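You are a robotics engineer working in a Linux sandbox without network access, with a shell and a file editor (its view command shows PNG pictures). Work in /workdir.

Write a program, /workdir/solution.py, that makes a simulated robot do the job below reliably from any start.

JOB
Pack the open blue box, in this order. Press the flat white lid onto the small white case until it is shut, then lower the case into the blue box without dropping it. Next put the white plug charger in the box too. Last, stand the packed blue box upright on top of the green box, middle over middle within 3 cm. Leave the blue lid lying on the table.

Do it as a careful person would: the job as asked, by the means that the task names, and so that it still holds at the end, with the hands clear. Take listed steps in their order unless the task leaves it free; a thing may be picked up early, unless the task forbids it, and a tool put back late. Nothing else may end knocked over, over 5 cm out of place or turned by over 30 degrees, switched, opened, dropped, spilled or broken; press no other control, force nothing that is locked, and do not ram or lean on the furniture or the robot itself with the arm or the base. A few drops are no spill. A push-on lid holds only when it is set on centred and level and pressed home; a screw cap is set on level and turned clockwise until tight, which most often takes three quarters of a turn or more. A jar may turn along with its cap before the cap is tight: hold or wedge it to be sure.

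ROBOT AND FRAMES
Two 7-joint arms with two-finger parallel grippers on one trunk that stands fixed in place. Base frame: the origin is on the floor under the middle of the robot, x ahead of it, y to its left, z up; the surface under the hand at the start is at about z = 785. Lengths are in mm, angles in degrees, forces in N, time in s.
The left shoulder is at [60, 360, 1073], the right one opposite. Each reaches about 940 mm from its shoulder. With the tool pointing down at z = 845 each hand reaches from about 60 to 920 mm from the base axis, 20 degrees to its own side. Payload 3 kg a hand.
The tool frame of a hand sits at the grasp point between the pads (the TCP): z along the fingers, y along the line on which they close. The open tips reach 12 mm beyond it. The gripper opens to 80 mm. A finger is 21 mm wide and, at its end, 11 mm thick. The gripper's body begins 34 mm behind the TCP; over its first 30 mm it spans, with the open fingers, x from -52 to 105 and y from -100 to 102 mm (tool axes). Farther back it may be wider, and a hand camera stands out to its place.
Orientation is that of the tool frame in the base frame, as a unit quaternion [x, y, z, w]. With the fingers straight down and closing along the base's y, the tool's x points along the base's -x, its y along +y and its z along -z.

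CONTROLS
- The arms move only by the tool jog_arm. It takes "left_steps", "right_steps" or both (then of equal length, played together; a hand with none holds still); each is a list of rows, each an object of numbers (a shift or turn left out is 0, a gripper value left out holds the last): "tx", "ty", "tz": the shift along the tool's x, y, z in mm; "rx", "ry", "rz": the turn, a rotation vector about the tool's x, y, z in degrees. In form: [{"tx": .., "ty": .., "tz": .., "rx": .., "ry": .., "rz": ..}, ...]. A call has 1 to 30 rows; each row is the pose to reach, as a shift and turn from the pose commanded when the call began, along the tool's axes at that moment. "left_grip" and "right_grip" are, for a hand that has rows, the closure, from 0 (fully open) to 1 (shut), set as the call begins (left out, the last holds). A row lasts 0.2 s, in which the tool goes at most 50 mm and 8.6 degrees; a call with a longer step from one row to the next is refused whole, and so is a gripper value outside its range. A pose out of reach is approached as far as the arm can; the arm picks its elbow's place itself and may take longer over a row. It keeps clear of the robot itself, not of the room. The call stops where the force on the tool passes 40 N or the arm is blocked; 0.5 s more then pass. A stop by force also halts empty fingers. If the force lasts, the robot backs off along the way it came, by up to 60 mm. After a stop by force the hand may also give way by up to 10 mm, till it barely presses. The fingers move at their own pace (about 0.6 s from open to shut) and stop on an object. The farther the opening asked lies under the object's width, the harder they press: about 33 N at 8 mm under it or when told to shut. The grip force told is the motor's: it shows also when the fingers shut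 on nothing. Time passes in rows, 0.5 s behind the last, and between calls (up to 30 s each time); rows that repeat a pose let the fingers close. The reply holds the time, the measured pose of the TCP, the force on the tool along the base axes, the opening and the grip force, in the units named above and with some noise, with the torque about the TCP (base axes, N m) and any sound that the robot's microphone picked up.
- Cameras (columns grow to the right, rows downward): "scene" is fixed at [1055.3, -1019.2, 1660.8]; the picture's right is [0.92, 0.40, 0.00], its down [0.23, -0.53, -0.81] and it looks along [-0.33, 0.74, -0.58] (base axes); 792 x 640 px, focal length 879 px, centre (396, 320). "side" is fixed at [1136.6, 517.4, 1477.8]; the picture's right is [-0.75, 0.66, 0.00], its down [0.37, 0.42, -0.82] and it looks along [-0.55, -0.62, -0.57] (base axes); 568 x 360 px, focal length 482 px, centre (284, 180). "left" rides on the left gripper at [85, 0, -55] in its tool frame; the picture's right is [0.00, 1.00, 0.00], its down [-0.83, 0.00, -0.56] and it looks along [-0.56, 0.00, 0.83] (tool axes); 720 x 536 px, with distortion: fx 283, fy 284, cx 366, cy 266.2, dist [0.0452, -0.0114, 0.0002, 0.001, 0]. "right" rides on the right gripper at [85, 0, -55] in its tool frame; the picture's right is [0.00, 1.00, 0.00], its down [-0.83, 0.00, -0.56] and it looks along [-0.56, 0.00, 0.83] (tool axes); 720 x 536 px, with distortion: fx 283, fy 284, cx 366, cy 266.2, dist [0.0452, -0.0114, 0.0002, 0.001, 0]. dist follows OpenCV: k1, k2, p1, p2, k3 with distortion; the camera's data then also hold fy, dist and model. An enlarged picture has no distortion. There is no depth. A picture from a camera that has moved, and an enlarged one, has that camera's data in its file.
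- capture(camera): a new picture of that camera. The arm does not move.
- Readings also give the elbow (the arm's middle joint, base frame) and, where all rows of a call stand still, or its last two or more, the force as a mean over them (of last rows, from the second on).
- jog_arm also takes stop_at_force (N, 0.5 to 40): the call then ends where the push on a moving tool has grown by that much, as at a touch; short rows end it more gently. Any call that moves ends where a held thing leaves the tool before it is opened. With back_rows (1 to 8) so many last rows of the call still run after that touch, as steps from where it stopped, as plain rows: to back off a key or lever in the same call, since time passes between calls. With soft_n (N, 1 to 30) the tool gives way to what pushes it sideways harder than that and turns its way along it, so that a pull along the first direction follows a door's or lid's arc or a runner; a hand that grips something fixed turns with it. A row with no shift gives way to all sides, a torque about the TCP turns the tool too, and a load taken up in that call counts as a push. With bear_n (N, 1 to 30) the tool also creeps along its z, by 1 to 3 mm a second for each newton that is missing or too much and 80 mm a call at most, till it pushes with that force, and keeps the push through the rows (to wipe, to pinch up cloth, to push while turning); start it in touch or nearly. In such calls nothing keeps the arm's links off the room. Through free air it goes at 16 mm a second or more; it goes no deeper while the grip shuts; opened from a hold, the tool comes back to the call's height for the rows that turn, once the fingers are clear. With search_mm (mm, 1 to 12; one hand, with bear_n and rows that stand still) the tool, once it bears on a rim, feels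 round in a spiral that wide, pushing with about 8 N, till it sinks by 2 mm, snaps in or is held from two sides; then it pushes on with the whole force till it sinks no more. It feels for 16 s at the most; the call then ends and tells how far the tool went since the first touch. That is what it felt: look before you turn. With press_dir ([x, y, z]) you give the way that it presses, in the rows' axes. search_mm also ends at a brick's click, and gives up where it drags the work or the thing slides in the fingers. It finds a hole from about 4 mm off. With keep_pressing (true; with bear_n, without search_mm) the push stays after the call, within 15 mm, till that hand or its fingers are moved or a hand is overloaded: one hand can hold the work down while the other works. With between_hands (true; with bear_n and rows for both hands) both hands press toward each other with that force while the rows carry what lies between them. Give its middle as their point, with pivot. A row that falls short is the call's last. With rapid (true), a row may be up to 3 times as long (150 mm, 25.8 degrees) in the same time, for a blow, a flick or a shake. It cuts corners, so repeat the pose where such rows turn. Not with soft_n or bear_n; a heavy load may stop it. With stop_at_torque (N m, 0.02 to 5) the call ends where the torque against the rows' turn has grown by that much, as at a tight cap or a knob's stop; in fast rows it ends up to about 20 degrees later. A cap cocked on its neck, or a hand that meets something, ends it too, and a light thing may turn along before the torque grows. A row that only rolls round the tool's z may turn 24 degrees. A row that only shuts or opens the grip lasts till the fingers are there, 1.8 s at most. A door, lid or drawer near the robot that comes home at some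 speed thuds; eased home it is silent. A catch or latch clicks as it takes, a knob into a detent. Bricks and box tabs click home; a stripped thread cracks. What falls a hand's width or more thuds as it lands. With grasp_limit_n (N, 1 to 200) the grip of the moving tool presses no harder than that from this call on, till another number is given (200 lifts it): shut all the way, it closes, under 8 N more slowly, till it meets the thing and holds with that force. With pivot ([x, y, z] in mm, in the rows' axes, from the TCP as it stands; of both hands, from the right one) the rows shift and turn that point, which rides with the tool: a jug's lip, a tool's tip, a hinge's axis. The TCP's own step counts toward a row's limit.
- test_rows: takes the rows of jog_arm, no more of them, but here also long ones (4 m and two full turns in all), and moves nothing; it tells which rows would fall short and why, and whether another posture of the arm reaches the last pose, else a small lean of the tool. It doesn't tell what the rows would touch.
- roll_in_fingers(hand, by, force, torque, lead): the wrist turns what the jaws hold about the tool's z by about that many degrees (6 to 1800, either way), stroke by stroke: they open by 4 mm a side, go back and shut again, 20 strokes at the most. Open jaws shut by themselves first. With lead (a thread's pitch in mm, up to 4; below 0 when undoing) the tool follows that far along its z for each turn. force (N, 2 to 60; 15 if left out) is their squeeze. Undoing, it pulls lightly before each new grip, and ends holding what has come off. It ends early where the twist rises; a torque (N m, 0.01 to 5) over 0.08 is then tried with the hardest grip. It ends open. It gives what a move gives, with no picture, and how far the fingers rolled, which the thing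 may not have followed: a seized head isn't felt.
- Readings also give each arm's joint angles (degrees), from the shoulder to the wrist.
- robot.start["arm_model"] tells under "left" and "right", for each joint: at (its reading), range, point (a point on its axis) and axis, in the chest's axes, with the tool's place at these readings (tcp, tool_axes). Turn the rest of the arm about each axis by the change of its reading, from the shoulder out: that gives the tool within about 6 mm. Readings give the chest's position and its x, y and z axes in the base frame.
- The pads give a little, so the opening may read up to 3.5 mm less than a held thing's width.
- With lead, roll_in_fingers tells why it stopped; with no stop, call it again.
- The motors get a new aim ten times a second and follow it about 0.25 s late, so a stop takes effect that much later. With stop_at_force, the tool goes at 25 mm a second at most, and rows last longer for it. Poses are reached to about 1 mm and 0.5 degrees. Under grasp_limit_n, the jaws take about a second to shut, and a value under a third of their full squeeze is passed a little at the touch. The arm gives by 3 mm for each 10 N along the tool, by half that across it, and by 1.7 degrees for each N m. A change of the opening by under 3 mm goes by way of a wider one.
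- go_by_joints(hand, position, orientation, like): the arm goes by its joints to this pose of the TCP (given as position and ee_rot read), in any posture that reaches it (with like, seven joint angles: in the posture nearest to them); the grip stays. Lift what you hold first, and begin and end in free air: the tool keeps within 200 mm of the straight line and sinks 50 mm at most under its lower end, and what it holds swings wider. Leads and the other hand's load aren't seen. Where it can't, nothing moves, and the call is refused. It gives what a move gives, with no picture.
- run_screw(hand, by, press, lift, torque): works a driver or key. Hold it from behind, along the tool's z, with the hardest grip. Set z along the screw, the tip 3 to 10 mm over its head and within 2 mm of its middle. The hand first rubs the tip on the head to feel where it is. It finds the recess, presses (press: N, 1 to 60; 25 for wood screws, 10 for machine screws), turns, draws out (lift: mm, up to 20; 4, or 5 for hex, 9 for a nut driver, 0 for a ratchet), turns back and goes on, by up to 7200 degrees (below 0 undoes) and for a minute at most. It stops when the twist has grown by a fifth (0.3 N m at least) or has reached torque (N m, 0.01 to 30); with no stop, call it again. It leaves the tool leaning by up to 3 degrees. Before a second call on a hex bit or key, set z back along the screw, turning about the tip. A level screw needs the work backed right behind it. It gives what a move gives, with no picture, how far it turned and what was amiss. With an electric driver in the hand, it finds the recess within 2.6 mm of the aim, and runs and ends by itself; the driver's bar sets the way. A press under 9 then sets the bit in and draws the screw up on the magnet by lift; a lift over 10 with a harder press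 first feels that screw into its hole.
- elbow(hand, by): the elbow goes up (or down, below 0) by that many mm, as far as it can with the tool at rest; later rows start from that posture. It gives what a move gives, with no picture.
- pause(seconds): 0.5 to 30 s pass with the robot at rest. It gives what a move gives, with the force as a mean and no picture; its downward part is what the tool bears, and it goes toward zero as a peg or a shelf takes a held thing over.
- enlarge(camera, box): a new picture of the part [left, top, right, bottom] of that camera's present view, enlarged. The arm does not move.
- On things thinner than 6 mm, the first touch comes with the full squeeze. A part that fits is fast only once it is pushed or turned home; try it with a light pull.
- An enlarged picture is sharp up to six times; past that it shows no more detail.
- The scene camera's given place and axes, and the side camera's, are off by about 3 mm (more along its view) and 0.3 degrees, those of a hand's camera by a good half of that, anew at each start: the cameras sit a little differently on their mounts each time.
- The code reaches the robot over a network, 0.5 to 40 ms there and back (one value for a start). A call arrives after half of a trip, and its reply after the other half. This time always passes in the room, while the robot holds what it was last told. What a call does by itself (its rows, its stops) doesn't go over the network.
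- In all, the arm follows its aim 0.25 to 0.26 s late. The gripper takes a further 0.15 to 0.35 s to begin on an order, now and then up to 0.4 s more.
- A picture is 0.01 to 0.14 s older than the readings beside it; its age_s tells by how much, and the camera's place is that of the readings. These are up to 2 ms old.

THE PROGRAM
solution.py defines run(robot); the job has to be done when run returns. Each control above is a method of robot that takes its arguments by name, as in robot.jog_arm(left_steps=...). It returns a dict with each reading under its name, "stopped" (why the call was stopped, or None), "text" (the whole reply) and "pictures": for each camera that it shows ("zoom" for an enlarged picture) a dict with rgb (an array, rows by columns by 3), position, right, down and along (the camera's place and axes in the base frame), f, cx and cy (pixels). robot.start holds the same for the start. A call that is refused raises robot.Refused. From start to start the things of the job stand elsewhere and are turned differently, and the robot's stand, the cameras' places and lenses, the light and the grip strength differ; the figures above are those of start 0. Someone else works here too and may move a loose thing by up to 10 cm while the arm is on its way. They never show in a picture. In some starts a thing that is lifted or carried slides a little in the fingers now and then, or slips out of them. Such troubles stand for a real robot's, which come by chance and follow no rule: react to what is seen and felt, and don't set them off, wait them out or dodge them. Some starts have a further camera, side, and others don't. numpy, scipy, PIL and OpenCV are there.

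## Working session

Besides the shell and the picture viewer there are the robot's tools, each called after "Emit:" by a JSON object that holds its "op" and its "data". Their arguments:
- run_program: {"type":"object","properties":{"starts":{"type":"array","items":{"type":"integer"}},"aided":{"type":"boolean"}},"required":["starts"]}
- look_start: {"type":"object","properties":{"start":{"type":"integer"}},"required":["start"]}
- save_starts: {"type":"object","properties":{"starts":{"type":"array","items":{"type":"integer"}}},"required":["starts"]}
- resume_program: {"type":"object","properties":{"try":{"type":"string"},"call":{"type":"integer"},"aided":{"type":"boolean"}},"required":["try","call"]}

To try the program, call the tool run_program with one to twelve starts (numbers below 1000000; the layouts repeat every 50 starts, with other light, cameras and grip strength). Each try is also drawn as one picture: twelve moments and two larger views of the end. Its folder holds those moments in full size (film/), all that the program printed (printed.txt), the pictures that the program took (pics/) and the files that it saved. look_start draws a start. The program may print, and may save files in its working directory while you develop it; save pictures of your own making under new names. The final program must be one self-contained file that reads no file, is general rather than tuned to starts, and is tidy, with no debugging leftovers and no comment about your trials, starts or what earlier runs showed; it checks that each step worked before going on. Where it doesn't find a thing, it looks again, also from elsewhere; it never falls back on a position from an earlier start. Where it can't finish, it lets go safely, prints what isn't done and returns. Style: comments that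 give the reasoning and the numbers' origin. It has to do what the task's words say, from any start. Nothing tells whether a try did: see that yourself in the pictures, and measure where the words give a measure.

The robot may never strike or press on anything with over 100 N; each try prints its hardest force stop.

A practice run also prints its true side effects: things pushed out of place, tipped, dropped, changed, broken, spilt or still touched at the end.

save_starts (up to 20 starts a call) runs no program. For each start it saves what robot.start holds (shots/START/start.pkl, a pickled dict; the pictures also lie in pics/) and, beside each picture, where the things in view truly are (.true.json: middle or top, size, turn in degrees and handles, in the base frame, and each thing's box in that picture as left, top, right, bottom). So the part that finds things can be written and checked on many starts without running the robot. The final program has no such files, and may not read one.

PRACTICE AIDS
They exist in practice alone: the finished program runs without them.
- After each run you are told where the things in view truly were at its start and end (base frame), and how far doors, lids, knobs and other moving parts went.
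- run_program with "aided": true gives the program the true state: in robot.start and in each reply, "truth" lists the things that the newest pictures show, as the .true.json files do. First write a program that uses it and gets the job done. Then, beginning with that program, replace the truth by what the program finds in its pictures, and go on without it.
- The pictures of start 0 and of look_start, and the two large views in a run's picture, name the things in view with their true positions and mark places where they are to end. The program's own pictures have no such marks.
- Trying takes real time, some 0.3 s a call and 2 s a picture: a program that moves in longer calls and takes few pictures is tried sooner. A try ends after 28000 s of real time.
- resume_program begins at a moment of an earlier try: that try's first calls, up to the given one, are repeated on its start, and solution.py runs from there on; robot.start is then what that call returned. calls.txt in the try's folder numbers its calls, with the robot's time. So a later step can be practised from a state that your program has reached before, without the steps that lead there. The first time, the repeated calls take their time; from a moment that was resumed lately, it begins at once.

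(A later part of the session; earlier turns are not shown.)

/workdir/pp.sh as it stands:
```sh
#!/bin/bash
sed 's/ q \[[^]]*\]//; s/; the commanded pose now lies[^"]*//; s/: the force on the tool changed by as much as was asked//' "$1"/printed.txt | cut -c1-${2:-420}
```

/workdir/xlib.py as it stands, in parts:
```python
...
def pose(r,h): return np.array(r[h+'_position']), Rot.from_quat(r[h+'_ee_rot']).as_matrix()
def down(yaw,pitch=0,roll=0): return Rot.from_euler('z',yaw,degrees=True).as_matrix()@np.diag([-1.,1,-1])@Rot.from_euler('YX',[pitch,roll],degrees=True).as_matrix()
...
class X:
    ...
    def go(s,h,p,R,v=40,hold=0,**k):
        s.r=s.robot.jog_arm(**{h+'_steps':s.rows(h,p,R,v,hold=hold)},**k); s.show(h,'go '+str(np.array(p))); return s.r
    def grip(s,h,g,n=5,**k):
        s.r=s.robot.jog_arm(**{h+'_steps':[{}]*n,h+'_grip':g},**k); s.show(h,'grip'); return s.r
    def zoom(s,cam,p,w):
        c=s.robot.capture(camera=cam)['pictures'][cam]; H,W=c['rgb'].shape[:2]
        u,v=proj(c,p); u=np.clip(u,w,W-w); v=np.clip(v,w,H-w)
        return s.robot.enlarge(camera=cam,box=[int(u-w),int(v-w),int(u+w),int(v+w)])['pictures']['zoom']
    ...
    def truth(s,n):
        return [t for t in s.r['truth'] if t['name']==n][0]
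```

```bash
cd /workdir; ./pp.sh $(ls -d runs/* | tail -1) 330 | grep "835\|811\|grip" 
```

```text
grip t 4.9 right [ 525.  -235.5 1160.3] yaw -0.0 z [ 0.  0. -1.] F [-0.4, 0.5, 0.0] T [0.01, -0.01, 0.0] open 40.1 0.0 [] [('box', [754.0, -216.0, 833.0], -81.0, 0, [785.0, 882.0]), ('arger', [738.0, -72.0, 797.0], 171.0, 0, [785.0, 809.0]), ('box', [481.0, -61.0, 824.0], -14.0, 0, [785.0, 864.0])]
go [ 754. -216.  835.] t 11.1 right [ 755.7 -215.   858. ] yaw 9.3 z [ 0.01  0.   -1.  ] F [0.5, -0.9, 1.4] T [0.03, 0.0, 0.01] open 40.1 0.0 ["stopped in row 10 (right hand)"] [('box', [754.0, -216.0, 833.0], -81.0, 0, [785.0, 882.0]), ('arger', [738.0, -72.0, 797.0], 171.0, 0, [785.0, 809.0]), ('box', [481.0, -61.0, 824.0], -1
go [ 719.43 -221.48  835.  ] t 17.0 right [ 719.9 -220.6  857.8] yaw 9.3 z [-0.    0.01 -1.  ] F [-0.2, -2.2, 1.3] T [0.07, 0.02, 0.05] open 40.1 0.0 ["stopped in row 11 (right hand)"] [('box', [754.0, -215.0, 833.0], -81.0, 0, [785.0, 882.0]), ('arger', [738.0, -72.0, 797.0], 171.0, 0, [785.0, 809.0]), ('box', [481.0, -61.0, 82
go [ 788.57 -210.52  835.  ] t 23.3 right [ 788.1 -210.4  858. ] yaw 8.8 z [-0.  0. -1.] F [-0.2, 0.0, 1.4] T [0.08, -0.03, 0.03] open 40.1 0.1 ["stopped in row 12 (right hand)"] [('box', [754.0, -215.0, 833.0], -81.0, 0, [785.0, 882.0]), ('arger', [738.0, -72.0, 797.0], 171.0, 0, [785.0, 809.0]), ('box', [481.0, -61.0, 824.0], 
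go [ 754. -216.  835.] t 31.5 right [ 753.1 -215.7  856.3] yaw 98.9 z [-0. -0. -1.] F [0.2, -0.7, 1.4] T [-0.03, 0.04, -0.01] open 40.1 0.0 ["stopped in row 11 (right hand)"] [('box', [754.0, -215.0, 833.0], -81.0, 0, [785.0, 882.0]), ('arger', [738.0, -72.0, 797.0], 171.0, 0, [785.0, 809.0]), ('box', [481.0, -61.0, 824.0], -14.
grip t 34.5 right [ 756.7 -215.1  929.8] yaw 98.9 z [-0. -0. -1.] F [-0.6, -0.1, 0.2] T [0.04, 0.0, -0.03] open 55.8 0.1 [] [('box', [754.0, -215.0, 833.0], -81.0, 0, [785.0, 882.0]), ('arger', [738.0, -72.0, 797.0], 171.0, 0, [785.0, 809.0]), ('box', [481.0, -61.0, 824.0], -14.0, 0, [785.0, 864.0])]
go [746 -73 811] t 42.3 right [745.2 -72.3 847.9] yaw -9.1 z [ 0. -0. -1.] F [0.4, 0.4, 0.3] T [-0.02, 0.0, 0.0] open 55.8 0.1 ["stopped in row 9 (right hand)"] [('box', [753.0, -215.0, 833.0], -81.0, 0, [785.0, 882.0]), ('arger', [738.0, -72.0, 797.0], 171.0, 0, [785.0, 809.0]), ('box', [481.0, -61.0, 824.0], -14.0, 0, [785.0, 
grip t 44.6 right [744.9 -72.8 848. ] yaw -9.1 z [ 0. -0. -1.] F [-0.2, 0.1, -0.1] T [0.03, 0.02, -0.01] open 0.1 23.4 [] [('box', [753.0, -215.0, 833.0], -81.0, 0, [785.0, 882.0]), ('arger', [738.0, -72.0, 797.0], 171.0, 0, [785.0, 809.0]), ('box', [481.0, -61.0, 824.0], -14.0, 0, [785.0, 864.0])]
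grip t 53.0 right [ 756.2 -215.8  857.9] yaw 8.9 z [-0.    0.01 -1.  ] F [0.1, -0.1, 1.0] T [0.03, 0.05, -0.01] open 48.3 0.2 [] [('box', [753.0, -215.0, 833.0], -81.0, 0, [785.0, 882.0]), ('arger', [738.0, -72.0, 797.0], 171.0, 0, [785.0, 809.0]), ('box', [481.0, -61.0, 824.0], -14.0, 0, [785.0, 864.0])]
```

```bash
cd /workdir; cat > dv.py <<'E'
import json,cv2,numpy as np,sys
def load(f):
    c=json.load(open(f+'.json')); c={k:(np.array(v) if isinstance(v,list) else v) for k,v in c.items()}; c['rgb']=cv2.imread(f+'.png')[...,::-1].copy(); return c
def proj(c,P):
    d=np.asarray(P,float)-c['position']; z=d@c['along']; x=d@c['right']/z; y=d@c['down']/z
    if 'dist' in c:
        k1,k2,p1,p2,k3=c['dist']; r=x*x+y*y; g=1+r*(k1+r*(k2+r*k3)); x,y=x*g+2*p1*x*y+p2*(r+2*x*x),y*g+p1*(r+2*y*y)+2*p2*x*y
    return np.stack([c['cx']+c['f']*x,c['cy']+c.get('fy',c['f'])*y],-1)
def rect(x,y,z,a,b,yaw):
    t=np.radians(yaw); u=np.array([np.cos(t),np.sin(t),0]); v=np.array([-u[1],u[0],0])
    return np.array([[x,y,z]+i*a/2*u+j*b/2*v for i,j in((1,1),(1,-1),(-1,-1),(-1,1))])
E
python3 - <<'E'
from dv import *
out=[]
for f,(x,y,z0) in (('runs/008_start12/pics/121_zoom',(754,-216,785)),('runs/008_start12/pics/180_zoom',(497,-58,864)),('runs/008_start12/pics/157_zoom',(769,-213,785)),('runs/008_start12/pics/182_zoom',(497,-58,864))):
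    c=load(f); im=c['rgb'][...,::-1].copy()
    for z,a,b,col in((0,122,152,(0,255,255)),(97,122,152,(0,0,255)),(107,116,146,(0,255,0))):
        cv2.polylines(im,[np.int32(proj(c,rect(x,y,z0+z,a,b,-81))*16)],True,col,1,cv2.LINE_AA,4)
    out.append(cv2.resize(im,(900,int(900*im.shape[0]/im.shape[1])))[:675])
cv2.imwrite('/tmp/a.png',np.vstack([np.hstack(out[:2]),np.hstack(out[2:])]))
E
```

```text
(no output)
```

View /tmp/a.png

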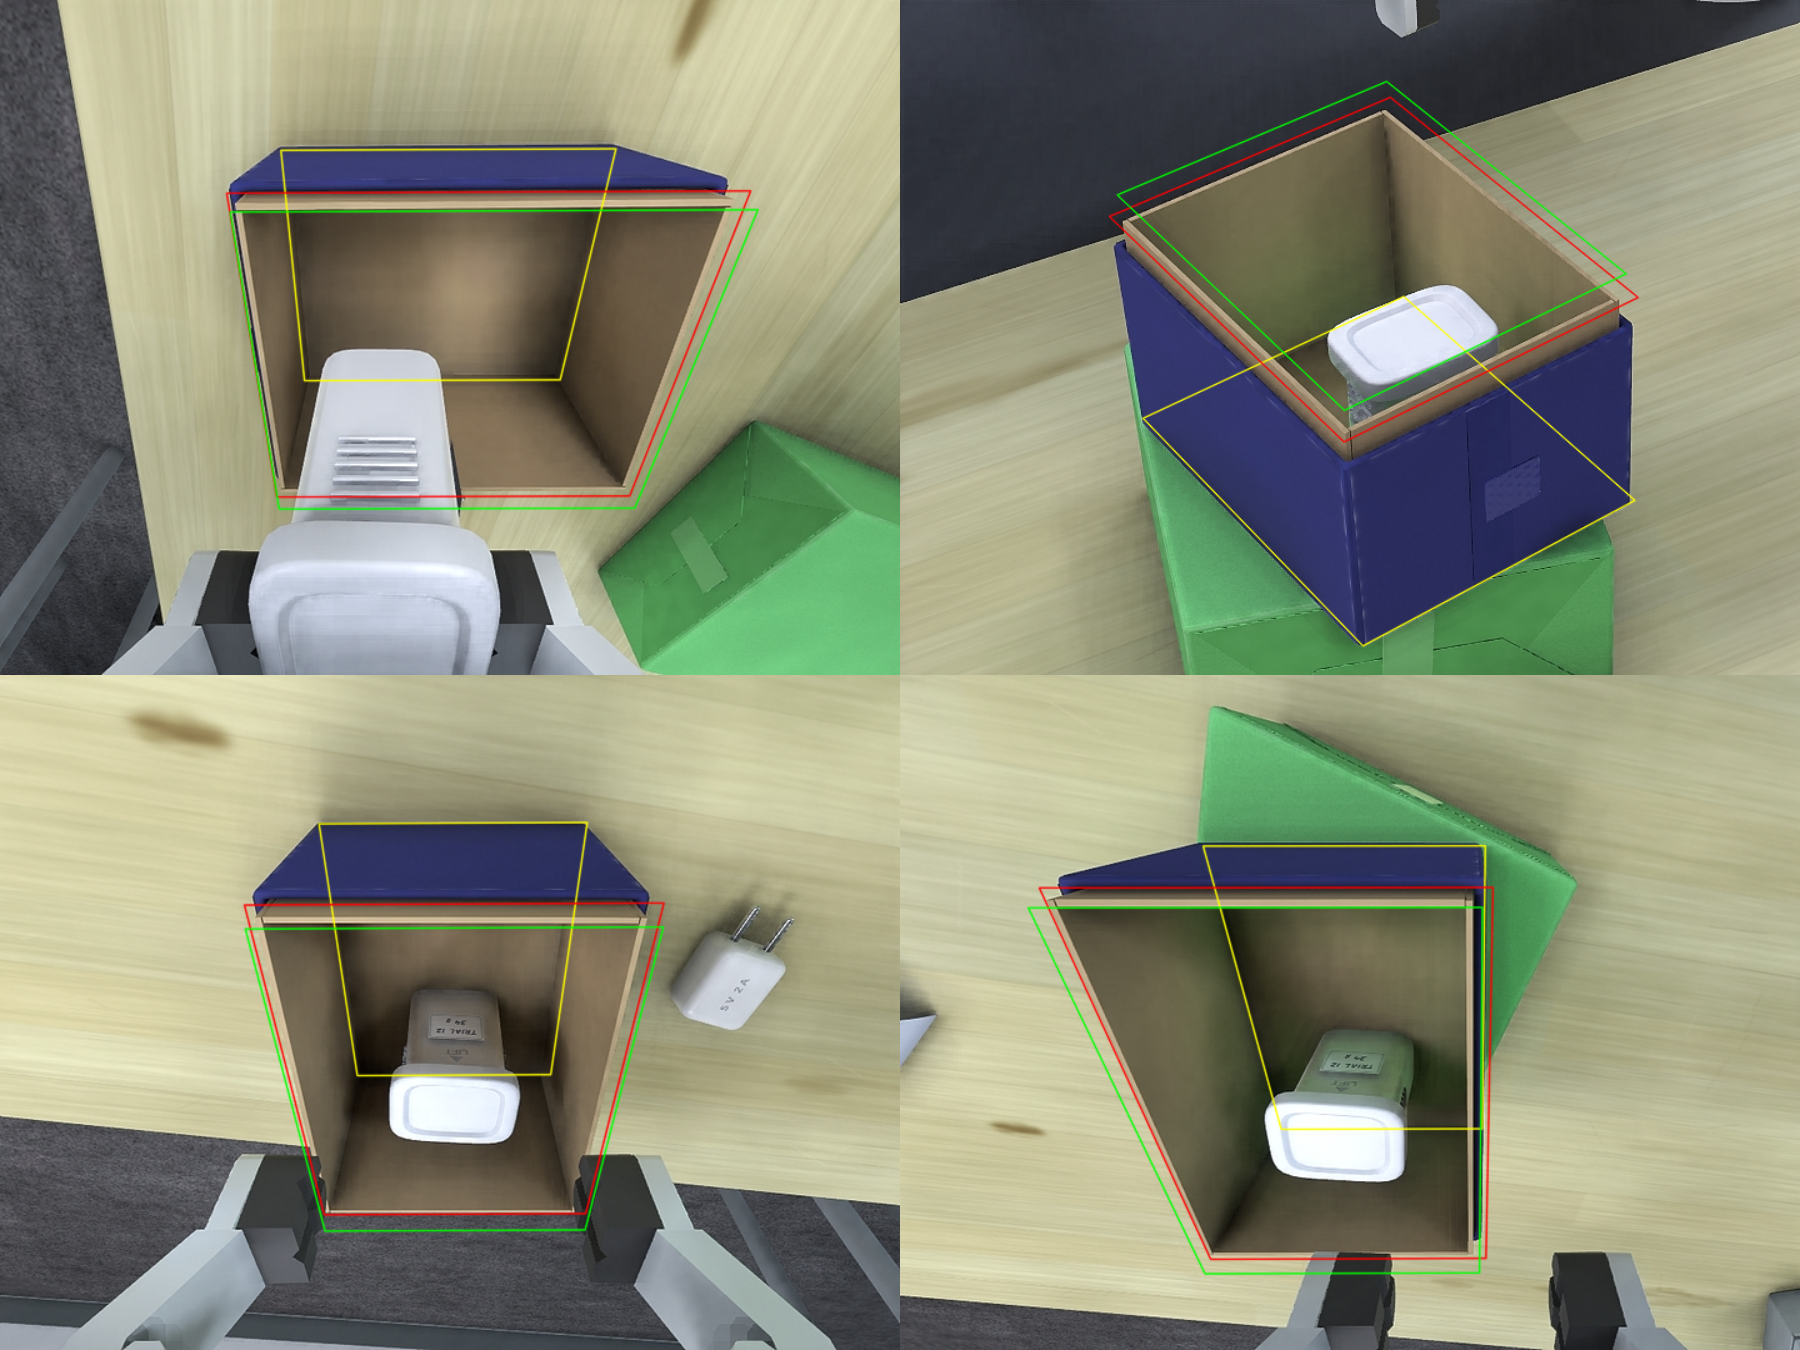

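```bash
cd /workdir; cat > e.py <<'E'
def run(robot):
    x=X(robot); go=x.go; x.watch=()
    go('left',[400,500,1100],down(0))
    h='right'
    b=np.array([754,-216,0.]); a=np.radians(9); L=np.array([np.cos(a),np.sin(a),0]); S=np.array([-L[1],L[0],0])
    x.grip(h,1)
    def probe(tag,p,R,z1,z2,z3):
        p=np.array(p,float)
        go(h,p+[0,0,z1],R,hold=1); go(h,p+[0,0,z2],R,hold=1)
        go(h,p+[0,0,z3],R,v=1.5,stop_at_force=2); print('PROBE',tag,pose(x.r,h)[0],x.r[h+'_torque'])
        go(h,p+[0,0,z1],R,hold=1)
    probe('rim long',b+S*57,down(99),930,910,875)
    probe('rim short',b-L*72,down(9),930,910,875)
    g=np.array([481,-61,0.]); a=np.radians(-14); L=np.array([np.cos(a),np.sin(a),0]); S=np.array([-L[1],L[0],0])
    probe('green top',g,down(-14),930,885,860)
    for d in (30,55,70,85,95):
        probe('hand y %d'%d,g-S*(80+d),down(-14),900,850,810)
    probe('camera',g+L*(82+60),down(-14),900,850,810)
    probe('block',g-L*(82+42),down(-14),900,850,810)
E
cat xlib.py e.py > solution.py
```

```text
(no output)
```

Emit:
{"op": "run_program", "data": {"starts": [12], "aided": true}}

```text
start 12: the program ran to its end; ended at 78 s after 42 calls; force stops 0; side effects: none; picture: runs/010_start12/film.png
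truly, at the start (base frame, mm): small case middle [686.0, 67.0, 820.0], turned -105.0 degrees; box middle [754.0, -216.0, 833.0], turned -81.0 degrees; plug charger middle [738.0, -72.0, 797.0], turned 171.0 degrees; box middle [481.0, -61.0, 824.0], turned -14.0 degrees; small case lid middle [820.0, 172.0, 790.0], turned 90.0 degrees; stop button middle [794.0, 408.0, 884.0], slid to 0.0 (shut 0.0, open 6.0); curled paper middle [580.0, -439.0, 803.0]; box lid middle [320.0, -378.0, 798.0], turned 90.0 degrees; stop button box middle [827.0, 423.0, 827.0], turned 24.0 degrees
truly, at the end (base frame, mm): small case middle [686.0, 67.0, 820.0], turned -105.0 degrees; box middle [754.0, -216.0, 833.0], turned -81.0 degrees; plug charger middle [738.0, -72.0, 797.0], turned 171.0 degrees; box middle [482.0, -60.0, 824.0], turned -14.0 degrees; box lid middle [320.0, -378.0, 798.0], turned 90.0 degrees
truly, parts that move: stop button slides from 0 (shut) to 6 (open) mm: 0 at the start, 0 to 0 on the way, 0 at the end; middle table drawer slides from 0 (shut) to 340 (open) mm: 0 at the start, 0 to 0 on the way, 0 at the end; right table drawer slides from 0 (shut) to 340 (open) mm: 0 at the start, 0 to 0 on the way, 0 at the end
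 F [0.4, 1.2, 0.8] T [-0.01, -0.05, -0.03] open 0.0 24.4 q [19.8, 6.4, -0.9, 155.9, -0.5, 17.7, 33.3] ["stopped in row 16 (right hand): the force on the tool changed by as much as was asked; the commanded pose now lies on the row's line, as far along as the tool got"] []
PROBE hand y 95 [ 439.7 -230.4  830.5] [-0.01, -0.05, -0.03]
go [ 438.66 -230.8   900.  ] t 58.6 right [ 437.4 -229.4  900.6] yaw -14.0 z [-0.01 -0.   -1.  ] F [0.4, 0.4, 0.4] T [0.01, 0.02, -0.01] open 0.0 23.9 q [19.7, -6.6, -0.6, 156.0, 0.0, 30.9, 33.0] [] []
go [618.78 -95.35 900.  ] t 60.6 right [619.8 -96.3 901.1] yaw -13.9 z [ 0.    0.01 -1.  ] F [-0.5, -0.5, 0.9] T [-0.01, -0.01, 0.04] open 0.0 24.6 q [23.2, 24.2, 2.0, 112.1, -0.9, 43.5, 39.6] [] []
go [618.78 -95.35 850.  ] t 61.7 right [619.7 -95.1 850.2] yaw -13.9 z [ 0. -0. -1.] F [0.3, 0.7, -0.8] T [-0.03, 0.01, 0.02] open 0.0 24.3 q [23.7, 29.6, 1.7, 112.0, -1.5, 38.3, 40.2] [] []
go [618.78 -95.35 810.  ] t 67.3 right [618.5 -96.  814.8] yaw -13.9 z [ 0. -0. -1.] F [0.1, -0.2, -0.5] T [-0.02, -0.02, 0.04] open 0.0 24.1 q [23.7, 33.5, 1.6, 111.9, -1.6, 34.6, 40.3] ["stopped in row 25 (right hand): the force on the tool changed by as much as was asked; the commanded pose now lies on the row's line, as far along as the tool got"] []
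PROBE camera [618.5 -96.  814.8] [-0.02, -0.02, 0.04]
go [618.78 -95.35 900.  ] t 68.6 right [618.  -96.5 901.9] yaw -14.0 z [-0. -0. -1.] F [0.9, -0.3, -0.1] T [0.04, 0.0, 0.0] open 0.0 24.0 q [23.4, 24.0, 1.9, 112.0, -1.1, 44.2, 40.0] [] []
go [360.68 -31.   900.  ] t 70.7 right [363.4 -29.6 899.5] yaw -14.1 z [ 0.  0. -1.] F [0.4, -0.8, 0.1] T [-0.02, 0.04, -0.01] open 0.0 24.4 q [36.3, 0.7, 11.1, 147.2, -0.3, 32.1, 61.8] [] []
go [360.68 -31.   850.  ] t 71.9 right [359.4 -30.2 850.1] yaw -14.0 z [ 0.  0. -1.] F [0.2, 0.8, 0.0] T [0.0, 0.0, 0.01] open 0.0 24.6 q [36.4, 8.2, 10.7, 147.9, -3.7, 24.1, 64.5] [] []
go [360.68 -31.   810.  ] t 76.4 right [359.7 -30.6 821.5] yaw -14.1 z [ 0.  0. -1.] F [0.2, 0.6, 1.1] T [0.01, 0.0, -0.02] open 0.0 23.9 q [37.1, 13.1, 9.4, 147.5, -6.3, 19.7, 66.3] ["stopped in row 20 (right hand): the force on the tool changed by as much as was asked; the commanded pose now lies on the row's line, as far along as the tool got"] []
PROBE block [359.7 -30.6 821.5] [0.01, 0.0, -0.02]
go [360.68 -31.   900.  ] t 77.5 right [359.6 -31.6 900.8] yaw -14.1 z [ 0.  0. -1.] F [-0.5, 0.0, -0.3] T [-0.05, 0.04, -0.05] open 0.0 24.1 q [35.6, 0.0, 12.0, 147.9, 0.0, 32.1, 61.7] [] []
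```

```bash
cd /workdir; ./pp.sh $(ls -d runs/* | tail -1) 330 | grep "PROBE" 
```

```text
PROBE rim long [ 745.9 -158.8  894. ] [0.0, -0.02, -0.02]
PROBE rim short [ 683.  -227.6  894.1] [-0.01, -0.03, 0.0]
PROBE green top [480.9 -62.  876. ] [-0.01, 0.03, -0.01]
PROBE hand y 30 [ 456.1 -168.1  840.8] [0.01, 0.0, -0.01]
PROBE hand y 55 [ 445.4 -192.7  840.6] [-0.03, -0.03, 0.03]
PROBE hand y 70 [ 445.5 -206.4  838.9] [0.05, -0.04, 0.0]
PROBE hand y 85 [ 441.1 -221.7  832. ] [-0.01, 0.02, 0.02]
PROBE hand y 95 [ 439.7 -230.4  830.5] [-0.01, -0.05, -0.03]
PROBE camera [618.5 -96.  814.8] [-0.02, -0.02, 0.04]
PROBE block [359.7 -30.6 821.5] [0.01, 0.0, -0.02]
```

```bash
cd /workdir; cat > e.py <<'E'
def run(robot):
    x=X(robot); go=x.go; x.watch=('plug charger',)
    go('left',[400,500,1100],down(0))
    h='right'
    b=np.array([663,-355,0.]); a=np.radians(33); L=np.array([np.cos(a),np.sin(a),0])
    c=np.array([864,-159,0.]); u=np.array([np.cos(np.radians(-64)),np.sin(np.radians(-64)),0])
    return_=0
    t=x.truth('plug charger'); c=np.array(t['centre']); c[2]=0; yaw=t['yaw']; u=np.array([np.cos(np.radians(yaw)),np.sin(np.radians(yaw)),0]); c=c-9*u
    yaw=(yaw+90)%180-90
    t=[t for t in x.r['truth'] if t['name']=='box' and t['size'][0]<130][0]; b=np.array(t['centre']); b[2]=0; by=(t['yaw']+90)%180-90
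    x.grip(h,0.3)
    go(h,c+[0,0,930],down(yaw),hold=1); x.zoom(h,c+[0,0,797],100)
    go(h,c+[0,0,811],down(yaw),v=10,stop_at_force=3)
    x.grip(h,1,grasp_limit_n=30); x.zoom(h,c+[0,0,797],150)
    go(h,c+[0,0,930],down(yaw),hold=1)
    z=860 if abs(c[1]+91)<15 else 920
    go(h,b+[0,0,930],down(by),hold=1); go(h,b+[0,0,z],down(by),v=10,hold=1)
    x.grip(h,0.4); x.zoom('scene',b+[0,0,850],90)
    go(h,b+[0,0,950],down(by),hold=1);x.zoom(h,b+[0,0,820],150)
E
cat xlib.py e.py > solution.py
```

```text
(no output)
```

Emit:
{"op": "run_program", "data": {"starts": [5,7], "aided": true}}

```text
start 5: the program ran to its end; ended at 24 s after 18 calls; force stops 0; side effects: none; picture: runs/011_start5/film.png
truly, at the start (base frame, mm): small case middle [769.0, 67.0, 820.0], turned 102.0 degrees; box middle [622.0, -178.0, 833.0], turned 143.0 degrees; plug charger middle [803.0, -91.0, 797.0], turned 172.0 degrees; box middle [430.0, 69.0, 824.0], turned 124.0 degrees; stop button middle [794.0, 358.0, 884.0], slid to 0.0 (shut 0.0, open 6.0); curled paper middle [580.0, -489.0, 803.0]; stop button box middle [827.0, 372.0, 827.0], turned 24.0 degrees; box lid middle [367.0, -350.0, 798.0], turned 90.0 degrees
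truly, at the end (base frame, mm): small case middle [769.0, 67.0, 820.0], turned 102.0 degrees; box middle [622.0, -178.0, 833.0], turned 143.0 degrees; plug charger middle [708.0, -66.0, 797.0], turned 174.0 degrees; box middle [430.0, 69.0, 824.0], turned 124.0 degrees; box lid middle [367.0, -350.0, 798.0], turned 90.0 degrees; curled paper middle [580.0, -489.0, 803.0]; right table drawer middle [724.0, 112.0, 656.0], slid to 0.0 (shut 0.0, open 340.0)
truly, parts that move: stop button slides from 0 (shut) to 6 (open) mm: 0 at the start, 0 to 0 on the way, 0 at the end; right table drawer slides from 0 (shut) to 340 (open) mm: 0 at the start, 0 to 0 on the way, 0 at the end; middle table drawer slides from 0 (shut) to 340 (open) mm: 0 at the start, 0 to 0 on the way, 0 at the end
go [ 400  500 1100] t 2.8 left [ 399.5  499.4 1099.8] yaw -0.1 z [ 0. -0. -1.] F [-1.1, -0.7, -0.1] T [0.01, 0.04, 0.04] open 79.8 0.0 q [-5.3, -35.0, -15.1, 146.7, -9.1, 67.5, -14.4] [] [('arger', [803.0, -91.0, 797.0], 172.0, 0, [785.0, 809.0])]
grip t 4.8 right [ 606.1 -271.  1176.4] yaw -0.0 z [ 0.  0. -1.] F [0.6, 0.4, -0.6] T [-0.02, 0.01, 0.0] open 56.2 0.1 q [4.9, -1.8, 4.3, 105.1, 0.1, 76.7, 9.2] [] [('arger', [803.0, -91.0, 797.0], 172.0, 0, [785.0, 809.0])]
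go [811.91 -92.25 930.  ] t 7.5 right [811.2 -90.7 928.6] yaw -8.0 z [-0. -0. -1.] F [0.3, 0.4, 0.1] T [0.01, 0.0, -0.03] open 56.2 0.1 q [17.5, 62.1, 5.2, 42.0, -4.8, 76.2, 29.2] [] [('arger', [803.0, -91.0, 797.0], 172.0, 0, [785.0, 809.0])]
go [811.91 -92.25 811.  ] t 12.8 right [813.1 -93.7 812.1] yaw -8.0 z [-0. -0. -1.] F [0.5, -1.1, 0.2] T [0.03, -0.03, -0.03] open 56.2 0.1 q [17.5, 71.3, 4.7, 42.3, -4.9, 66.6, 29.0] [] [('arger', [708.0, -66.0, 797.0], 174.0, 0, [785.0, 809.0])]
grip t 14.8 right [813.  -93.7 811.8] yaw -8.0 z [-0. -0. -1.] F [0.6, -0.1, -0.4] T [-0.01, 0.03, -0.03] open 0.1 19.5 q [17.5, 71.3, 4.7, 42.3, -4.9, 66.6, 29.0] [] [('arger', [708.0, -66.0, 797.0], 174.0, 0, [785.0, 809.0])]
go [811.91 -92.25 930.  ] t 16.2 right [811.3 -93.  929.6] yaw -8.0 z [ 0.  0. -1.] F [-0.4, 0.3, 0.6] T [-0.05, 0.01, -0.02] open 0.1 19.2 q [17.5, 61.4, 4.8, 43.2, -4.4, 75.6, 28.9] [] [('arger', [708.0, -66.0, 797.0], 174.0, 0, [785.0, 809.0])]
go [ 622. -178.  930.] t 18.3 right [ 622.2 -178.8  929.2] yaw -37.0 z [ 0.  0. -1.] F [0.5, 0.3, -0.3] T [0.03, -0.01, 0.0] open 0.1 20.0 q [17.2, 17.4, 0.7, 117.8, -0.1, 44.7, 54.9] [] [('arger', [708.0, -66.0, 797.0], 174.0, 0, [785.0, 809.0])]
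go [ 622. -178.  860.] t 20.5 right [ 620.9 -176.7  860.2] yaw -37.0 z [ 0.  0. -1.] F [0.3, 0.3, 0.3] T [0.0, 0.01, -0.03] open 0.1 19.6 q [17.4, 24.6, 0.6, 118.9, -0.2, 36.4, 55.2] [] [('arger', [708.0, -66.0, 797.0], 174.0, 0, [785.0, 809.0])]
grip t 22.6 right [ 620.9 -176.7  860.3] yaw -37.0 z [ 0.  0. -1.] F [0.9, 0.2, -0.2] T [0.05, 0.0, -0.03] open 47.4 0.0 q [17.4, 24.5, 0.6, 118.9, -0.2, 36.4, 55.2] [] [('arger', [708.0, -66.0, 797.0], 174.0, 0, [785.0, 809.0])]
go [ 622. -178.  950.] t 24.1 right [ 622.  -178.3  951. ] yaw -37.0 z [-0. -0. -1.] F [-0.5, -1.0, 0.2] T [0.0, -0.02, -0.01] open 47.4 0.1 q [17.3, 15.4, 0.6, 116.9, -0.1, 47.8, 55.0] [] [('arger', [708.0, -66.0, 797.0], 174.0, 0, [785.0, 809.0])]

start 7: the program ran to its end; ended at 23 s after 18 calls; force stops 0; side effects: none; picture: runs/011_start7/film.png
truly, at the start (base frame, mm): small case middle [683.0, 120.0, 820.0], turned -120.0 degrees; box middle [511.0, -215.0, 833.0], turned 43.0 degrees; plug charger middle [746.0, -299.0, 797.0], turned -93.0 degrees; box middle [425.0, 329.0, 824.0], turned -8.0 degrees; curled paper middle [580.0, -439.0, 803.0]; stop button middle [794.0, 408.0, 884.0], slid to 0.0 (shut 0.0, open 6.0); box lid middle [320.0, -385.0, 798.0], turned 90.0 degrees; stop button box middle [827.0, 423.0, 827.0], turned 24.0 degrees
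truly, at the end (base frame, mm): small case middle [683.0, 120.0, 820.0], turned -120.0 degrees; box middle [511.0, -215.0, 833.0], turned 43.0 degrees; plug charger middle [505.0, -221.0, 801.0], turned -137.0 degrees; box middle [425.0, 329.0, 824.0], turned -8.0 degrees; curled paper middle [580.0, -439.0, 803.0]; box lid middle [320.0, -385.0, 798.0], turned 90.0 degrees
truly, parts that move: stop button slides from 0 (shut) to 6 (open) mm: 0 at the start, 0 to 0 on the way, 0 at the end
go [ 400  500 1100] t 2.2 left [ 399.6  499.3 1099.9] yaw -0.0 z [ 0. -0. -1.] F [0.4, 0.2, -0.5] T [0.02, 0.01, 0.0] open 79.9 0.0 q [-7.9, -34.6, -12.9, 146.7, -7.6, 67.3, -15.6] [] [('arger', [746.0, -299.0, 797.0], -93.0, 0, [785.0, 809.0])]
grip t 4.3 right [ 587.2 -339.2 1117.9] yaw -0.0 z [ 0.  0. -1.] F [-0.6, 0.1, 0.2] T [0.0, 0.01, 0.0] open 56.1 0.1 q [2.7, -5.2, -0.4, 117.7, 0.0, 67.6, 2.2] [] [('arger', [746.0, -299.0, 797.0], -93.0, 0, [785.0, 809.0])]
go [ 746.47 -290.01  930.  ] t 7.2 right [ 746.1 -290.   930.2] yaw 87.1 z [-0. -0. -1.] F [0.6, 0.0, 0.2] T [0.01, -0.01, -0.01] open 56.1 0.2 q [-0.3, 33.3, 7.3, 92.3, -5.0, 55.0, -78.3] [] [('arger', [746.0, -299.0, 797.0], -93.0, 0, [785.0, 809.0])]
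go [ 746.47 -290.01  811.  ] t 12.6 right [ 747.2 -289.6  810.5] yaw 87.0 z [ 0. -0. -1.] F [0.3, -0.5, 0.1] T [0.02, -0.04, 0.0] open 56.1 0.1 q [0.3, 44.5, 6.4, 92.6, -6.8, 43.0, -77.1] [] [('arger', [746.0, -299.0, 797.0], -93.0, 0, [785.0, 809.0])]
grip t 15.1 right [ 747.1 -289.6  810.7] yaw 87.0 z [ 0.01 -0.   -1.  ] F [-0.3, -0.2, -0.5] T [0.01, 0.01, -0.04] open 35.0 26.4 q [0.3, 44.4, 6.4, 92.7, -6.8, 42.9, -77.1] [] [('arger', [747.0, -299.0, 797.0], -93.0, 0, [785.0, 809.0])]
go [ 746.47 -290.01  930.  ] t 16.6 right [ 746.4 -290.7  930.1] yaw 87.0 z [-0.    0.01 -1.  ] F [-0.1, -0.7, -0.2] T [0.03, -0.04, -0.01] open 35.0 26.3 q [-1.2, 33.3, 8.2, 92.4, -5.0, 54.7, -78.4] [] [('arger', [746.0, -300.0, 916.0], -93.0, 1, [904.0, 929.0])]
go [ 511. -215.  930.] t 18.7 right [ 511.3 -215.4  930.7] yaw 42.8 z [-0. -0. -1.] F [-0.2, -0.1, -1.2] T [0.0, 0.01, 0.03] open 35.0 26.5 q [9.0, 0.3, 8.8, 141.5, -0.2, 38.3, -24.9] [] [('arger', [505.0, -221.0, 917.0], -137.0, 0, [905.0, 929.0])]
go [ 511. -215.  920.] t 19.8 right [ 511.6 -215.3  919.9] yaw 42.9 z [-0. -0. -1.] F [0.1, 0.3, 0.2] T [0.02, 0.03, -0.02] open 35.0 26.8 q [9.0, 1.7, 8.8, 141.8, -0.6, 36.6, -24.7] [] [('arger', [505.0, -221.0, 906.0], -137.0, 0, [894.0, 918.0])]
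grip t 21.5 right [ 511.6 -215.3  919.9] yaw 43.4 z [ 0. -0. -1.] F [0.9, 0.0, 0.0] T [-0.02, 0.01, -0.02] open 47.9 0.2 q [9.0, 1.7, 8.8, 141.8, -0.6, 36.6, -25.2] ['heard: thud'] [('arger', [505.0, -221.0, 801.0], -137.0, 0, [789.0, 813.0])]
go [ 511. -215.  950.] t 22.5 right [ 510.6 -213.8  950.9] yaw 42.8 z [ 0. -0. -1.] F [0.5, -0.4, -0.1] T [-0.04, -0.04, -0.02] open 47.9 0.2 q [9.1, -2.2, 8.9, 140.9, 0.4, 41.3, -25.1] [] [('arger', [505.0, -221.0, 801.0], -137.0, 0, [789.0, 813.0])]
```

```bash
cd /workdir; cat >> dv.py <<'E'
import pickle,glob
def start(s):
    st=pickle.load(open(f'/workdir/shots/{s}/start.pkl','rb')); th={}
    for f in glob.glob(f'/workdir/shots/{s}/pics/*.true.json'):
        for t in json.load(open(f))['things']:
            n=t['name']
            if n=='box': n='blue' if t['size'][0]<130 else 'green'
            th[n]=t
    return st,th
E
python3 - <<'E'
from dv import *
np.set_printoptions(precision=2,suppress=True,linewidth=170)
S={}
def samp(c,P):
    uv=proj(c,P); H,W=c['rgb'].shape[:2]; ok=(uv[:,0]>1)&(uv[:,0]<W-2)&(uv[:,1]>1)&(uv[:,1]<H-2)&((P-c['position'])@c['along']>0)
    uv=np.round(uv[ok]).astype(int); return c['rgb'][uv[:,1],uv[:,0]].astype(float)
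def feat(p):
    l=np.log(p+6); return np.stack([l[:,0]-l[:,1],l[:,2]-(l[:,0]+l[:,1])/2,l[:,1]],1)
G=np.array([[x,y,785] for x in range(320,900,10) for y in range(-450,400,10)],float)
for s in range(40):
    st,th=start(s)
    for n,c in st['pictures'].items():
        f=feat(samp(c,G)); w=np.median(f,0); S.setdefault('woodabs',[]).append(w)
        good=(np.abs(f-w)<[.15,.2,.6]).all(1); S.setdefault('woodsd',[]).append(f[good].std(0))
        for k,name,dz in(('lidtop','small case lid',794),('chargertop','plug charger',809),('case','small case',815),('greentop','green',864),('bluelid','box lid',811),('blue','blue',800),('inside','blue',875),('button','stop button',886),('sbox','stop button box',830),('paper','curled paper',805)):
            if name in th:
                p=np.array(th[name]['centre'],float); p[2]=dz
                if k=='chargertop': a=np.radians(th[name]['yaw']); p[:2]-=9*np.array([np.cos(a),np.sin(a)])
                q=samp(c,p+np.random.randn(20,3)*[3,3,0])
                if len(q): S.setdefault(k,[]).append(np.median(feat(q),0)-w)
for k,v in S.items():
    v=np.array(v); print(k.ljust(10),len(v),*[np.percentile(v[:,i],[2,10,50,90,98]) for i in range(3)])
E
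```

```text
woodabs    160 [-0.06 -0.01  0.03  0.07  0.11] [-0.38 -0.34 -0.28 -0.22 -0.19] [4.83 4.88 5.02 5.2  5.3 ]
woodsd     160 [0.01 0.01 0.02 0.02 0.03] [0.02 0.03 0.03 0.04 0.04] [0.1  0.11 0.13 0.14 0.15]
chargertop 158 [-0.04 -0.04 -0.03 -0.02 -0.02] [0.24 0.25 0.27 0.28 0.29] [0.09 0.19 0.28 0.34 0.39]
case       156 [-0.08 -0.06 -0.04 -0.02 -0.01] [0.14 0.19 0.25 0.29 0.32] [-1.4  -0.96 -0.08  0.04  0.11]
greentop   122 [-0.62 -0.61 -0.6  -0.58 -0.57] [0.03 0.04 0.05 0.06 0.07] [-0.02  0.01  0.07  0.12  0.14]
bluelid    84 [-0.08 -0.04 -0.03 -0.01  0.01] [-0.    0.04  0.83  0.84  0.85] [-0.9  -0.89 -0.83 -0.19  0.01]
blue       153 [-0.14 -0.1   0.12  0.14  0.15] [-0.13 -0.11 -0.07  0.97  0.99] [-1.44 -1.36 -0.61 -0.43 -0.31]
inside     143 [0.1  0.11 0.13 0.16 0.17] [-0.16 -0.12 -0.08 -0.05 -0.03] [-1.49 -1.25 -0.89 -0.62 -0.49]
button     101 [-0.07  0.71  1.27  1.59  1.64] [-0.42 -0.39 -0.3  -0.07  0.27] [-1.54 -1.48 -1.22 -0.78 -0.32]
paper      98 [-0.07 -0.06 -0.06 -0.05 -0.04] [0.27 0.34 0.4  0.41 0.42] [0.18 0.22 0.27 0.33 0.38]
sbox       63 [-0.09 -0.08 -0.07  1.32  1.52] [-0.41 -0.37  0.34  0.38  0.39] [-1.71 -1.5  -0.17 -0.01  0.03]
lidtop     71 [-0.06 -0.06 -0.05 -0.04 -0.02] [0.23 0.27 0.32 0.34 0.34] [0.21 0.29 0.34 0.38 0.4 ]
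```

```bash
mkdir -p /workdir/src; cd /workdir; cat > src/a_geom.py <<'E'
"""Pack the blue box: shut the case, put it and the charger in, stand the box on the green one.

Things are found by fitting their known shapes to the colours in the pictures: roughly from all
cameras, then exactly from the hand that is about to work on them.  Every move is chosen from a
list of grasps and set-down poses that is checked for reach and for room round the hand.
Lengths are in mm, angles in degrees, forces in N.  A pose is a 4 x 4 matrix in the base frame.
"""
import itertools
from collections import namedtuple

import cv2
import numpy as np
from scipy.ndimage import gaussian_filter1d, map_coordinates
from scipy.spatial.transform import Rotation

TABLE = 785.0                                  # height of the table top (task sheet)
HANDS = ("left", "right")


# ---------------------------------------------------------------------------- poses

def frame(position=(0, 0, 0), yaw=0.0, pitch=0.0, roll=0.0):
    """The pose at a position, turned about z, then about the new y, then about the new x."""
    (ca, cb, cc), (sa, sb, sc) = (f(np.radians([yaw, pitch, roll])) for f in (np.cos, np.sin))
    return np.array([[ca * cb, ca * sb * sc - sa * cc, ca * sb * cc + sa * sc, position[0]],
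                     [sa * cb, sa * sb * sc + ca * cc, sa * sb * cc - ca * sc, position[1]],
                     [-sb, cb * sc, cb * cc, position[2]],
                     [0, 0, 0, 1.0]])


DOWN = np.diag([-1.0, 1.0, -1.0, 1.0])         # fingers down, closing along y; its own inverse


def inv(pose):
    return np.linalg.inv(pose)


def apply(pose, points):
    return np.asarray(points, float) @ pose[:3, :3].T + pose[:3, 3]


def moved(pose, x=0.0, y=0.0, z=0.0, yaw=0.0):
    """The pose shifted along the base axes and turned about the upright through its origin."""
    new = frame(yaw=yaw) @ pose
    new[:3, 3] = pose[:3, 3] + (x, y, z)
    return new


def wrap(angle, period=360.0):
    return (angle + period / 2) % period - period / 2


def heading(vector):
    return np.degrees(np.arctan2(vector[1], vector[0]))


def apart(a, b):
    """Level distance between two poses."""
    return np.linalg.norm(a[:2, 3] - b[:2, 3])


# ---------------------------------------------------------------------------- the things

def ring(length, width, radius, z, steps=5):
    """The corners of a level rounded rectangle, in order."""
    arc = np.linspace(0, np.pi / 2, steps if radius else 1)
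    return np.array([(sx * (length / 2 - radius) + radius * np.cos(a + k * np.pi / 2),
                      sy * (width / 2 - radius) + radius * np.sin(a + k * np.pi / 2), z)
                     for k, (sx, sy) in enumerate(((1, 1), (-1, 1), (-1, -1), (1, -1)))
                     for a in arc])


def stack(*rings):
    return np.vstack([ring(*r) for r in rings])


# Shapes as measured in close pictures: origin in the middle of the foot, x along the length.
LID = stack((58, 41, 10, 0), (58, 41, 10, 7.5), (55, 38, 8.5, 9.5))
CASE_BODY = stack((46, 32, 7, 0), (46, 32, 7, 64))
CASE_RIM = stack((48, 34, 8, 65), (48, 34, 8, 71))
CASE_MOUTH = ring(44, 30, 6, 71)
LID_SEAT = 66.5                                # foot of the lid over the foot of the shut case
LIFTED_LID = LID + (0, 0, LID_SEAT)
CHARGER = stack((38, 30, 1, 0), (44, 36, 4, 3), (44, 36, 4, 21), (38, 30, 1, 24))
PINS = stack((18, 23, 0, 10), (18, 23, 0, 14)) + (31, 0, 0)
BOX_FOOT, BOX_SHOULDER = ring(152, 122, 0, 0), ring(152, 122, 0, 87)     # the blue outside
BOX_RIM = ring(145, 115, 0, 97)                # the brown liner stands out above it
BOX_FLOOR, BOX_WALL = 4.0, 6.0

# colour: what it looks like; outline: its convex hull in pictures; size: for room and grasps
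Kind = namedtuple("Kind", "colour outline size")
KINDS = {
    "lid": Kind("white", LID, (58, 41, 9.5)),
    "case": Kind("white", np.vstack([CASE_BODY, CASE_RIM]), (48, 34, 71)),
    "shut case": Kind("white", np.vstack([CASE_BODY, LIFTED_LID]), (58, 41, 76)),
    "charger": Kind("white", CHARGER, (44, 36, 24)),
    "box": Kind("blue", np.vstack([BOX_FOOT, BOX_SHOULDER, BOX_RIM]), (152, 122, 97)),
    "box lid": Kind("blue", stack((152, 122, 0, 0), (152, 122, 0, 26)), (152, 122, 26)),
    "green box": Kind("green", stack((163, 163, 0, 0), (163, 163, 0, 79)), (165, 165, 79)),
    "button": Kind("red", stack((36, 36, 18, 92), (36, 36, 18, 99), (20, 20, 10, 105)),
                   (40, 40, 105)),
}
E
cat > src/c_view.py <<'E'


# ---------------------------------------------------------------------------- pictures

def ramp(value, low, high):
    return np.clip((value - low) / (high - low), 0, 1)


def hull(points):
    return points[cv2.convexHull(points.astype(np.float32), returnPoints=False)[:, 0]]


class View:
    """A picture without distortion, with each pixel's colour told against the table's wood.

    Light and colour cast multiply all colours alike, so they drop out of the ratios to the wood.
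    """

    def __init__(self, picture, wood=None, hiders=()):
        self.eye = np.asarray(picture["position"], float)
        self.axes = np.array([picture["right"], picture["down"], picture["along"]], float)
        self.f, self.centre = picture["f"], np.array([picture["cx"], picture["cy"]], float)
        rgb = np.ascontiguousarray(picture["rgb"])
        self.size = np.array(rgb.shape[1::-1])
        self.open = np.ones(rgb.shape[:2], np.uint8)      # 0 where the robot is in the way
        if picture.get("dist") is not None:
            ideal = np.array([[self.f, 0, self.centre[0]], [0, self.f, self.centre[1]], [0, 0, 1]])
            lens = ideal.copy()
            lens[1, 1] = picture.get("fy", self.f)
            rgb, self.open = (cv2.undistort(a, lens, np.asarray(picture["dist"], float), None, ideal)
                              for a in (rgb, self.open))
        for points in hiders:
            self.fill(self.open, points, 0)
        self.log = np.log(cv2.GaussianBlur(rgb.astype(np.float32), (0, 0), 0.7) + 6)
        red, green, blue = cv2.split(self.log)
        tones = np.dstack([red - green, blue - (red + green) / 2, green])
        self.wood = self.wood_tone(tones, wood)
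        self.redder, self.bluer, self.lighter = cv2.split(np.float32(tones - self.wood))
        self.maps, self.sums = {}, {}

    def wood_tone(self, tones, known):
        """The wood's colour: most of the work area, or what is close to the known wood."""
        if known is None:
            area = np.zeros_like(self.open)
            self.fill(area, [(x, y, TABLE) for x in range(320, 901, 20)
                             for y in range(-400, 401, 20)], 1)
            return np.median(tones[(area & self.open) > 0], axis=0)
        like = (np.abs(tones - known) < (0.06, 0.09, 0.7)).all(axis=2) & (self.open > 0)
        return np.median(tones[like], axis=0) if like.mean() > 0.1 else known

    def depth(self, points):
        return (np.asarray(points, float) - self.eye) @ self.axes[2]

    def project(self, points):
        local = (np.asarray(points, float) - self.eye) @ self.axes.T
        return self.centre + self.f * local[..., :2] / np.maximum(local[..., 2:], 1.0)

    def on_level(self, pixel, z):
        """Where the ray through a pixel meets the level z; None if it points upward."""
        ray = np.append((np.asarray(pixel) - self.centre) / self.f, 1) @ self.axes
        return self.eye + ray * (z - self.eye[2]) / ray[2] if ray[2] < -0.05 else None

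    def fill(self, image, points, value):
        """Paints the convex hull of those points that lie in front of the camera."""
        points = np.asarray(points, float)
        points = points[self.depth(points) > 8]
        if len(points) > 2:
            corners = np.clip(hull(self.project(points)), -8000, 8000)
            cv2.fillConvexPoly(image, np.int32(np.round(corners * 8)), value, shift=3)

    def share(self, colour):
        """How surely (0 to 1) each pixel has this colour.

        Against the wood, in logarithms of the ratios: white is 0.15 to 0.4 bluer and blue
        0.8 to 1; green is 0.6 less red, the card inside the box 0.13 redder, the button 1.3.
        The wood's own grain stays within 0.07.  Each ramp lies about halfway.
        """
        if colour not in self.maps:
            a, b, light = self.redder, self.bluer, self.lighter
            self.maps[colour] = self.open * {
                "white": lambda: (ramp(b, 0.06, 0.18) * ramp(b, 0.62, 0.5) * ramp(abs(a), 0.3, 0.2)
                                  * ramp(light - 4 * np.maximum(b - 0.3, 0), -1.9, -1.3)),
                "blue": lambda: ramp(b, 0.5, 0.7) * ramp(abs(a), 0.45, 0.3),
                "green": lambda: ramp(a, -0.2, -0.4) * ramp(b, 0.45, 0.3),
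                "brown": lambda: ramp(a - 0.05 * light, 0.07, 0.13) * ramp(a, 0.45, 0.3)
                                 * ramp(b, 0.1, 0.02),
                "red": lambda: ramp(a, 0.5, 0.8),
                "wood": lambda: ramp(b, 0.18, 0.06) * ramp(abs(a), 0.2, 0.12),
            }[colour]().astype(np.float32)
        return self.maps[colour]

    def support(self, colour, corners):
        """Pixels of that colour in a convex polygon, less those that speak against it.

        Bare wood speaks fully against it, another thing only a little: it may stand in front.
        """
        if colour not in self.sums:
            share = self.share(colour)
            against = (self.open - share) * (0.3 + 0.7 * self.share("wood"))
            self.sums[colour] = np.pad(np.cumsum(share - against, axis=1), ((0, 0), (1, 0)))
        top, bottom = max(corners[:, 1].min(), 0), min(corners[:, 1].max(), self.size[1] - 1)
        if bottom <= top:
            return 0.0
        rows = top + (np.arange(60) + 0.5) * (bottom - top) / 60
        side = np.roll(corners, -1, axis=0) - corners
        part = (rows[:, None] - corners[:, 1]) / (side[:, 1] + 1e-9)
        columns, cut = corners[:, 0] + part * side[:, 0], (part >= 0) & (part <= 1)
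        ends = [np.where(cut, columns, 1e6).min(axis=1), np.where(cut, columns, -1e6).max(axis=1)]
        left, right = map_coordinates(self.sums[colour], [[rows, rows], np.add(ends, 0.5)],
                                      order=1, mode="nearest")
        return float((right - left).sum()) * (bottom - top) / 60

    def blobs(self, colour):
        """The middle (pixel) and the pixel count of each patch of a colour."""
        _, _, stats, middles = cv2.connectedComponentsWithStats(np.uint8(self.share(colour) > 0.5))
        return list(zip(middles[1:], stats[1:, cv2.CC_STAT_AREA]))


# ---------------------------------------------------------------------------- fitting shapes

def patches(kind, pose, view):
    """What the camera should see of a thing: (colour, points of a convex patch, weight)."""
    if kind != "box":
        return [(KINDS[kind].colour, apply(pose, KINDS[kind].outline), 1.0)]
    foot, shoulder = apply(pose, BOX_FOOT), apply(pose, BOX_SHOULDER)
    found = [("brown", apply(pose, BOX_RIM), 0.5)]
    for i in range(4):
        middle = (foot[i] + foot[i - 1]) / 2
        if (view.eye - middle) @ (middle - pose[:3, 3]) > 0:          # this wall faces the camera
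            found.append(("blue", np.array([foot[i], foot[i - 1], shoulder[i - 1], shoulder[i]]), 1))
    return found


def evidence(kind, pose, views):
    """How much (mm^2) of the thing's colours this pose accounts for."""
    return sum(weight * view.support(colour, hull(view.project(points)))
               for view in views for colour, points, weight in patches(kind, pose, view))


def climb(score, start, steps, halvings):
    """Pattern search for the greatest score."""
    best, steps = np.array(start, float), np.array(steps, float)
    top = score(best)
    for _ in range(halvings + 1):
        for _ in range(12):
            before = top
            for step in np.diag(steps):
                for sign in (1, -1):
                    value = score(best + sign * step)
                    if value > top:
                        top, best = value, best + sign * step
                        break
            if top == before:
                break
        steps /= 2
    return best, top


def fit(kind, guess, views, step, any_yaw=False):
    """Slides and turns a thing on its support till it covers its colours best."""
    turn = np.degrees(step / (KINDS[kind].size[0] / 2))

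    def score(v):
        return evidence(kind, moved(guess, v[0], v[1], 0, v[2]), views)

    yaws = np.arange(0, 180, 30) if any_yaw else [0]
    rough = max((climb(score, (0, 0, yaw), (step, step, min(turn, 15)), 1) for yaw in yaws),
                key=lambda result: result[1])[0]
    (x, y, yaw), _ = climb(score, rough, np.array([step, step, min(turn, 15)]) / 4, 3)
    return moved(guess, x, y, 0, yaw)


def match(kind, pose, view):
    """Overlap (0 to 1) of the thing with its colours near by, and the share of it in view."""
    parts = patches(kind, pose, view)
    if view.depth(pose[:3, 3]) < 20:
        return 0.0, 0.0
    whole = sum(cv2.contourArea(np.float32(hull(view.project(p)))) * w for _, p, w in parts)
    reach = int(np.clip(0.12 * np.sqrt(whole), 3, 30))
    hits = union = shown = 0.0
    for colour in {part[0] for part in parts}:
        mask = np.zeros_like(view.open)
        for _, points, weight in (part for part in parts if part[0] == colour):
            view.fill(mask, points, 1)
        near = cv2.dilate(mask, np.ones((2 * reach + 1,) * 2, np.uint8)) > 0
        inside, share = (mask & view.open) > 0, view.share(colour)
        hits += weight * share[inside].sum()
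        shown += weight * inside.sum()
        union += weight * (inside.sum() + share[near & ~inside].sum())
    return hits / max(union, 1), min(shown / max(whole, 1), 1.0)
E
cat > t_detect.py <<'E'
import sys,time
exec(open('src/a_geom.py').read()+open('src/c_view.py').read())
from dv import start
np.set_printoptions(precision=2,suppress=True,linewidth=170)
ims=[]
for s in map(int,sys.argv[1:]):
    st,th=start(s)
    for n in ('scene','side','left','right'):
        v=View(st['pictures'][n])
        im=np.dstack([v.share('blue')+v.share('white')+0.1*v.share('wood'),v.share('green')+v.share('white')+.4*v.share('brown')+0.2*v.share('wood'),v.share('red')+v.share('white')+.7*v.share('brown')+0.2*v.share('wood')])
        ims.append(cv2.resize(np.uint8(np.clip(im,0,1)*255),(495,380),interpolation=cv2.INTER_AREA))
cv2.imwrite('/tmp/a.png',np.vstack([np.hstack(ims[i:i+4]) for i in range(0,len(ims),4)]))
E
python3 t_detect.py 0 5 25 36
```

```text
(no output)
```

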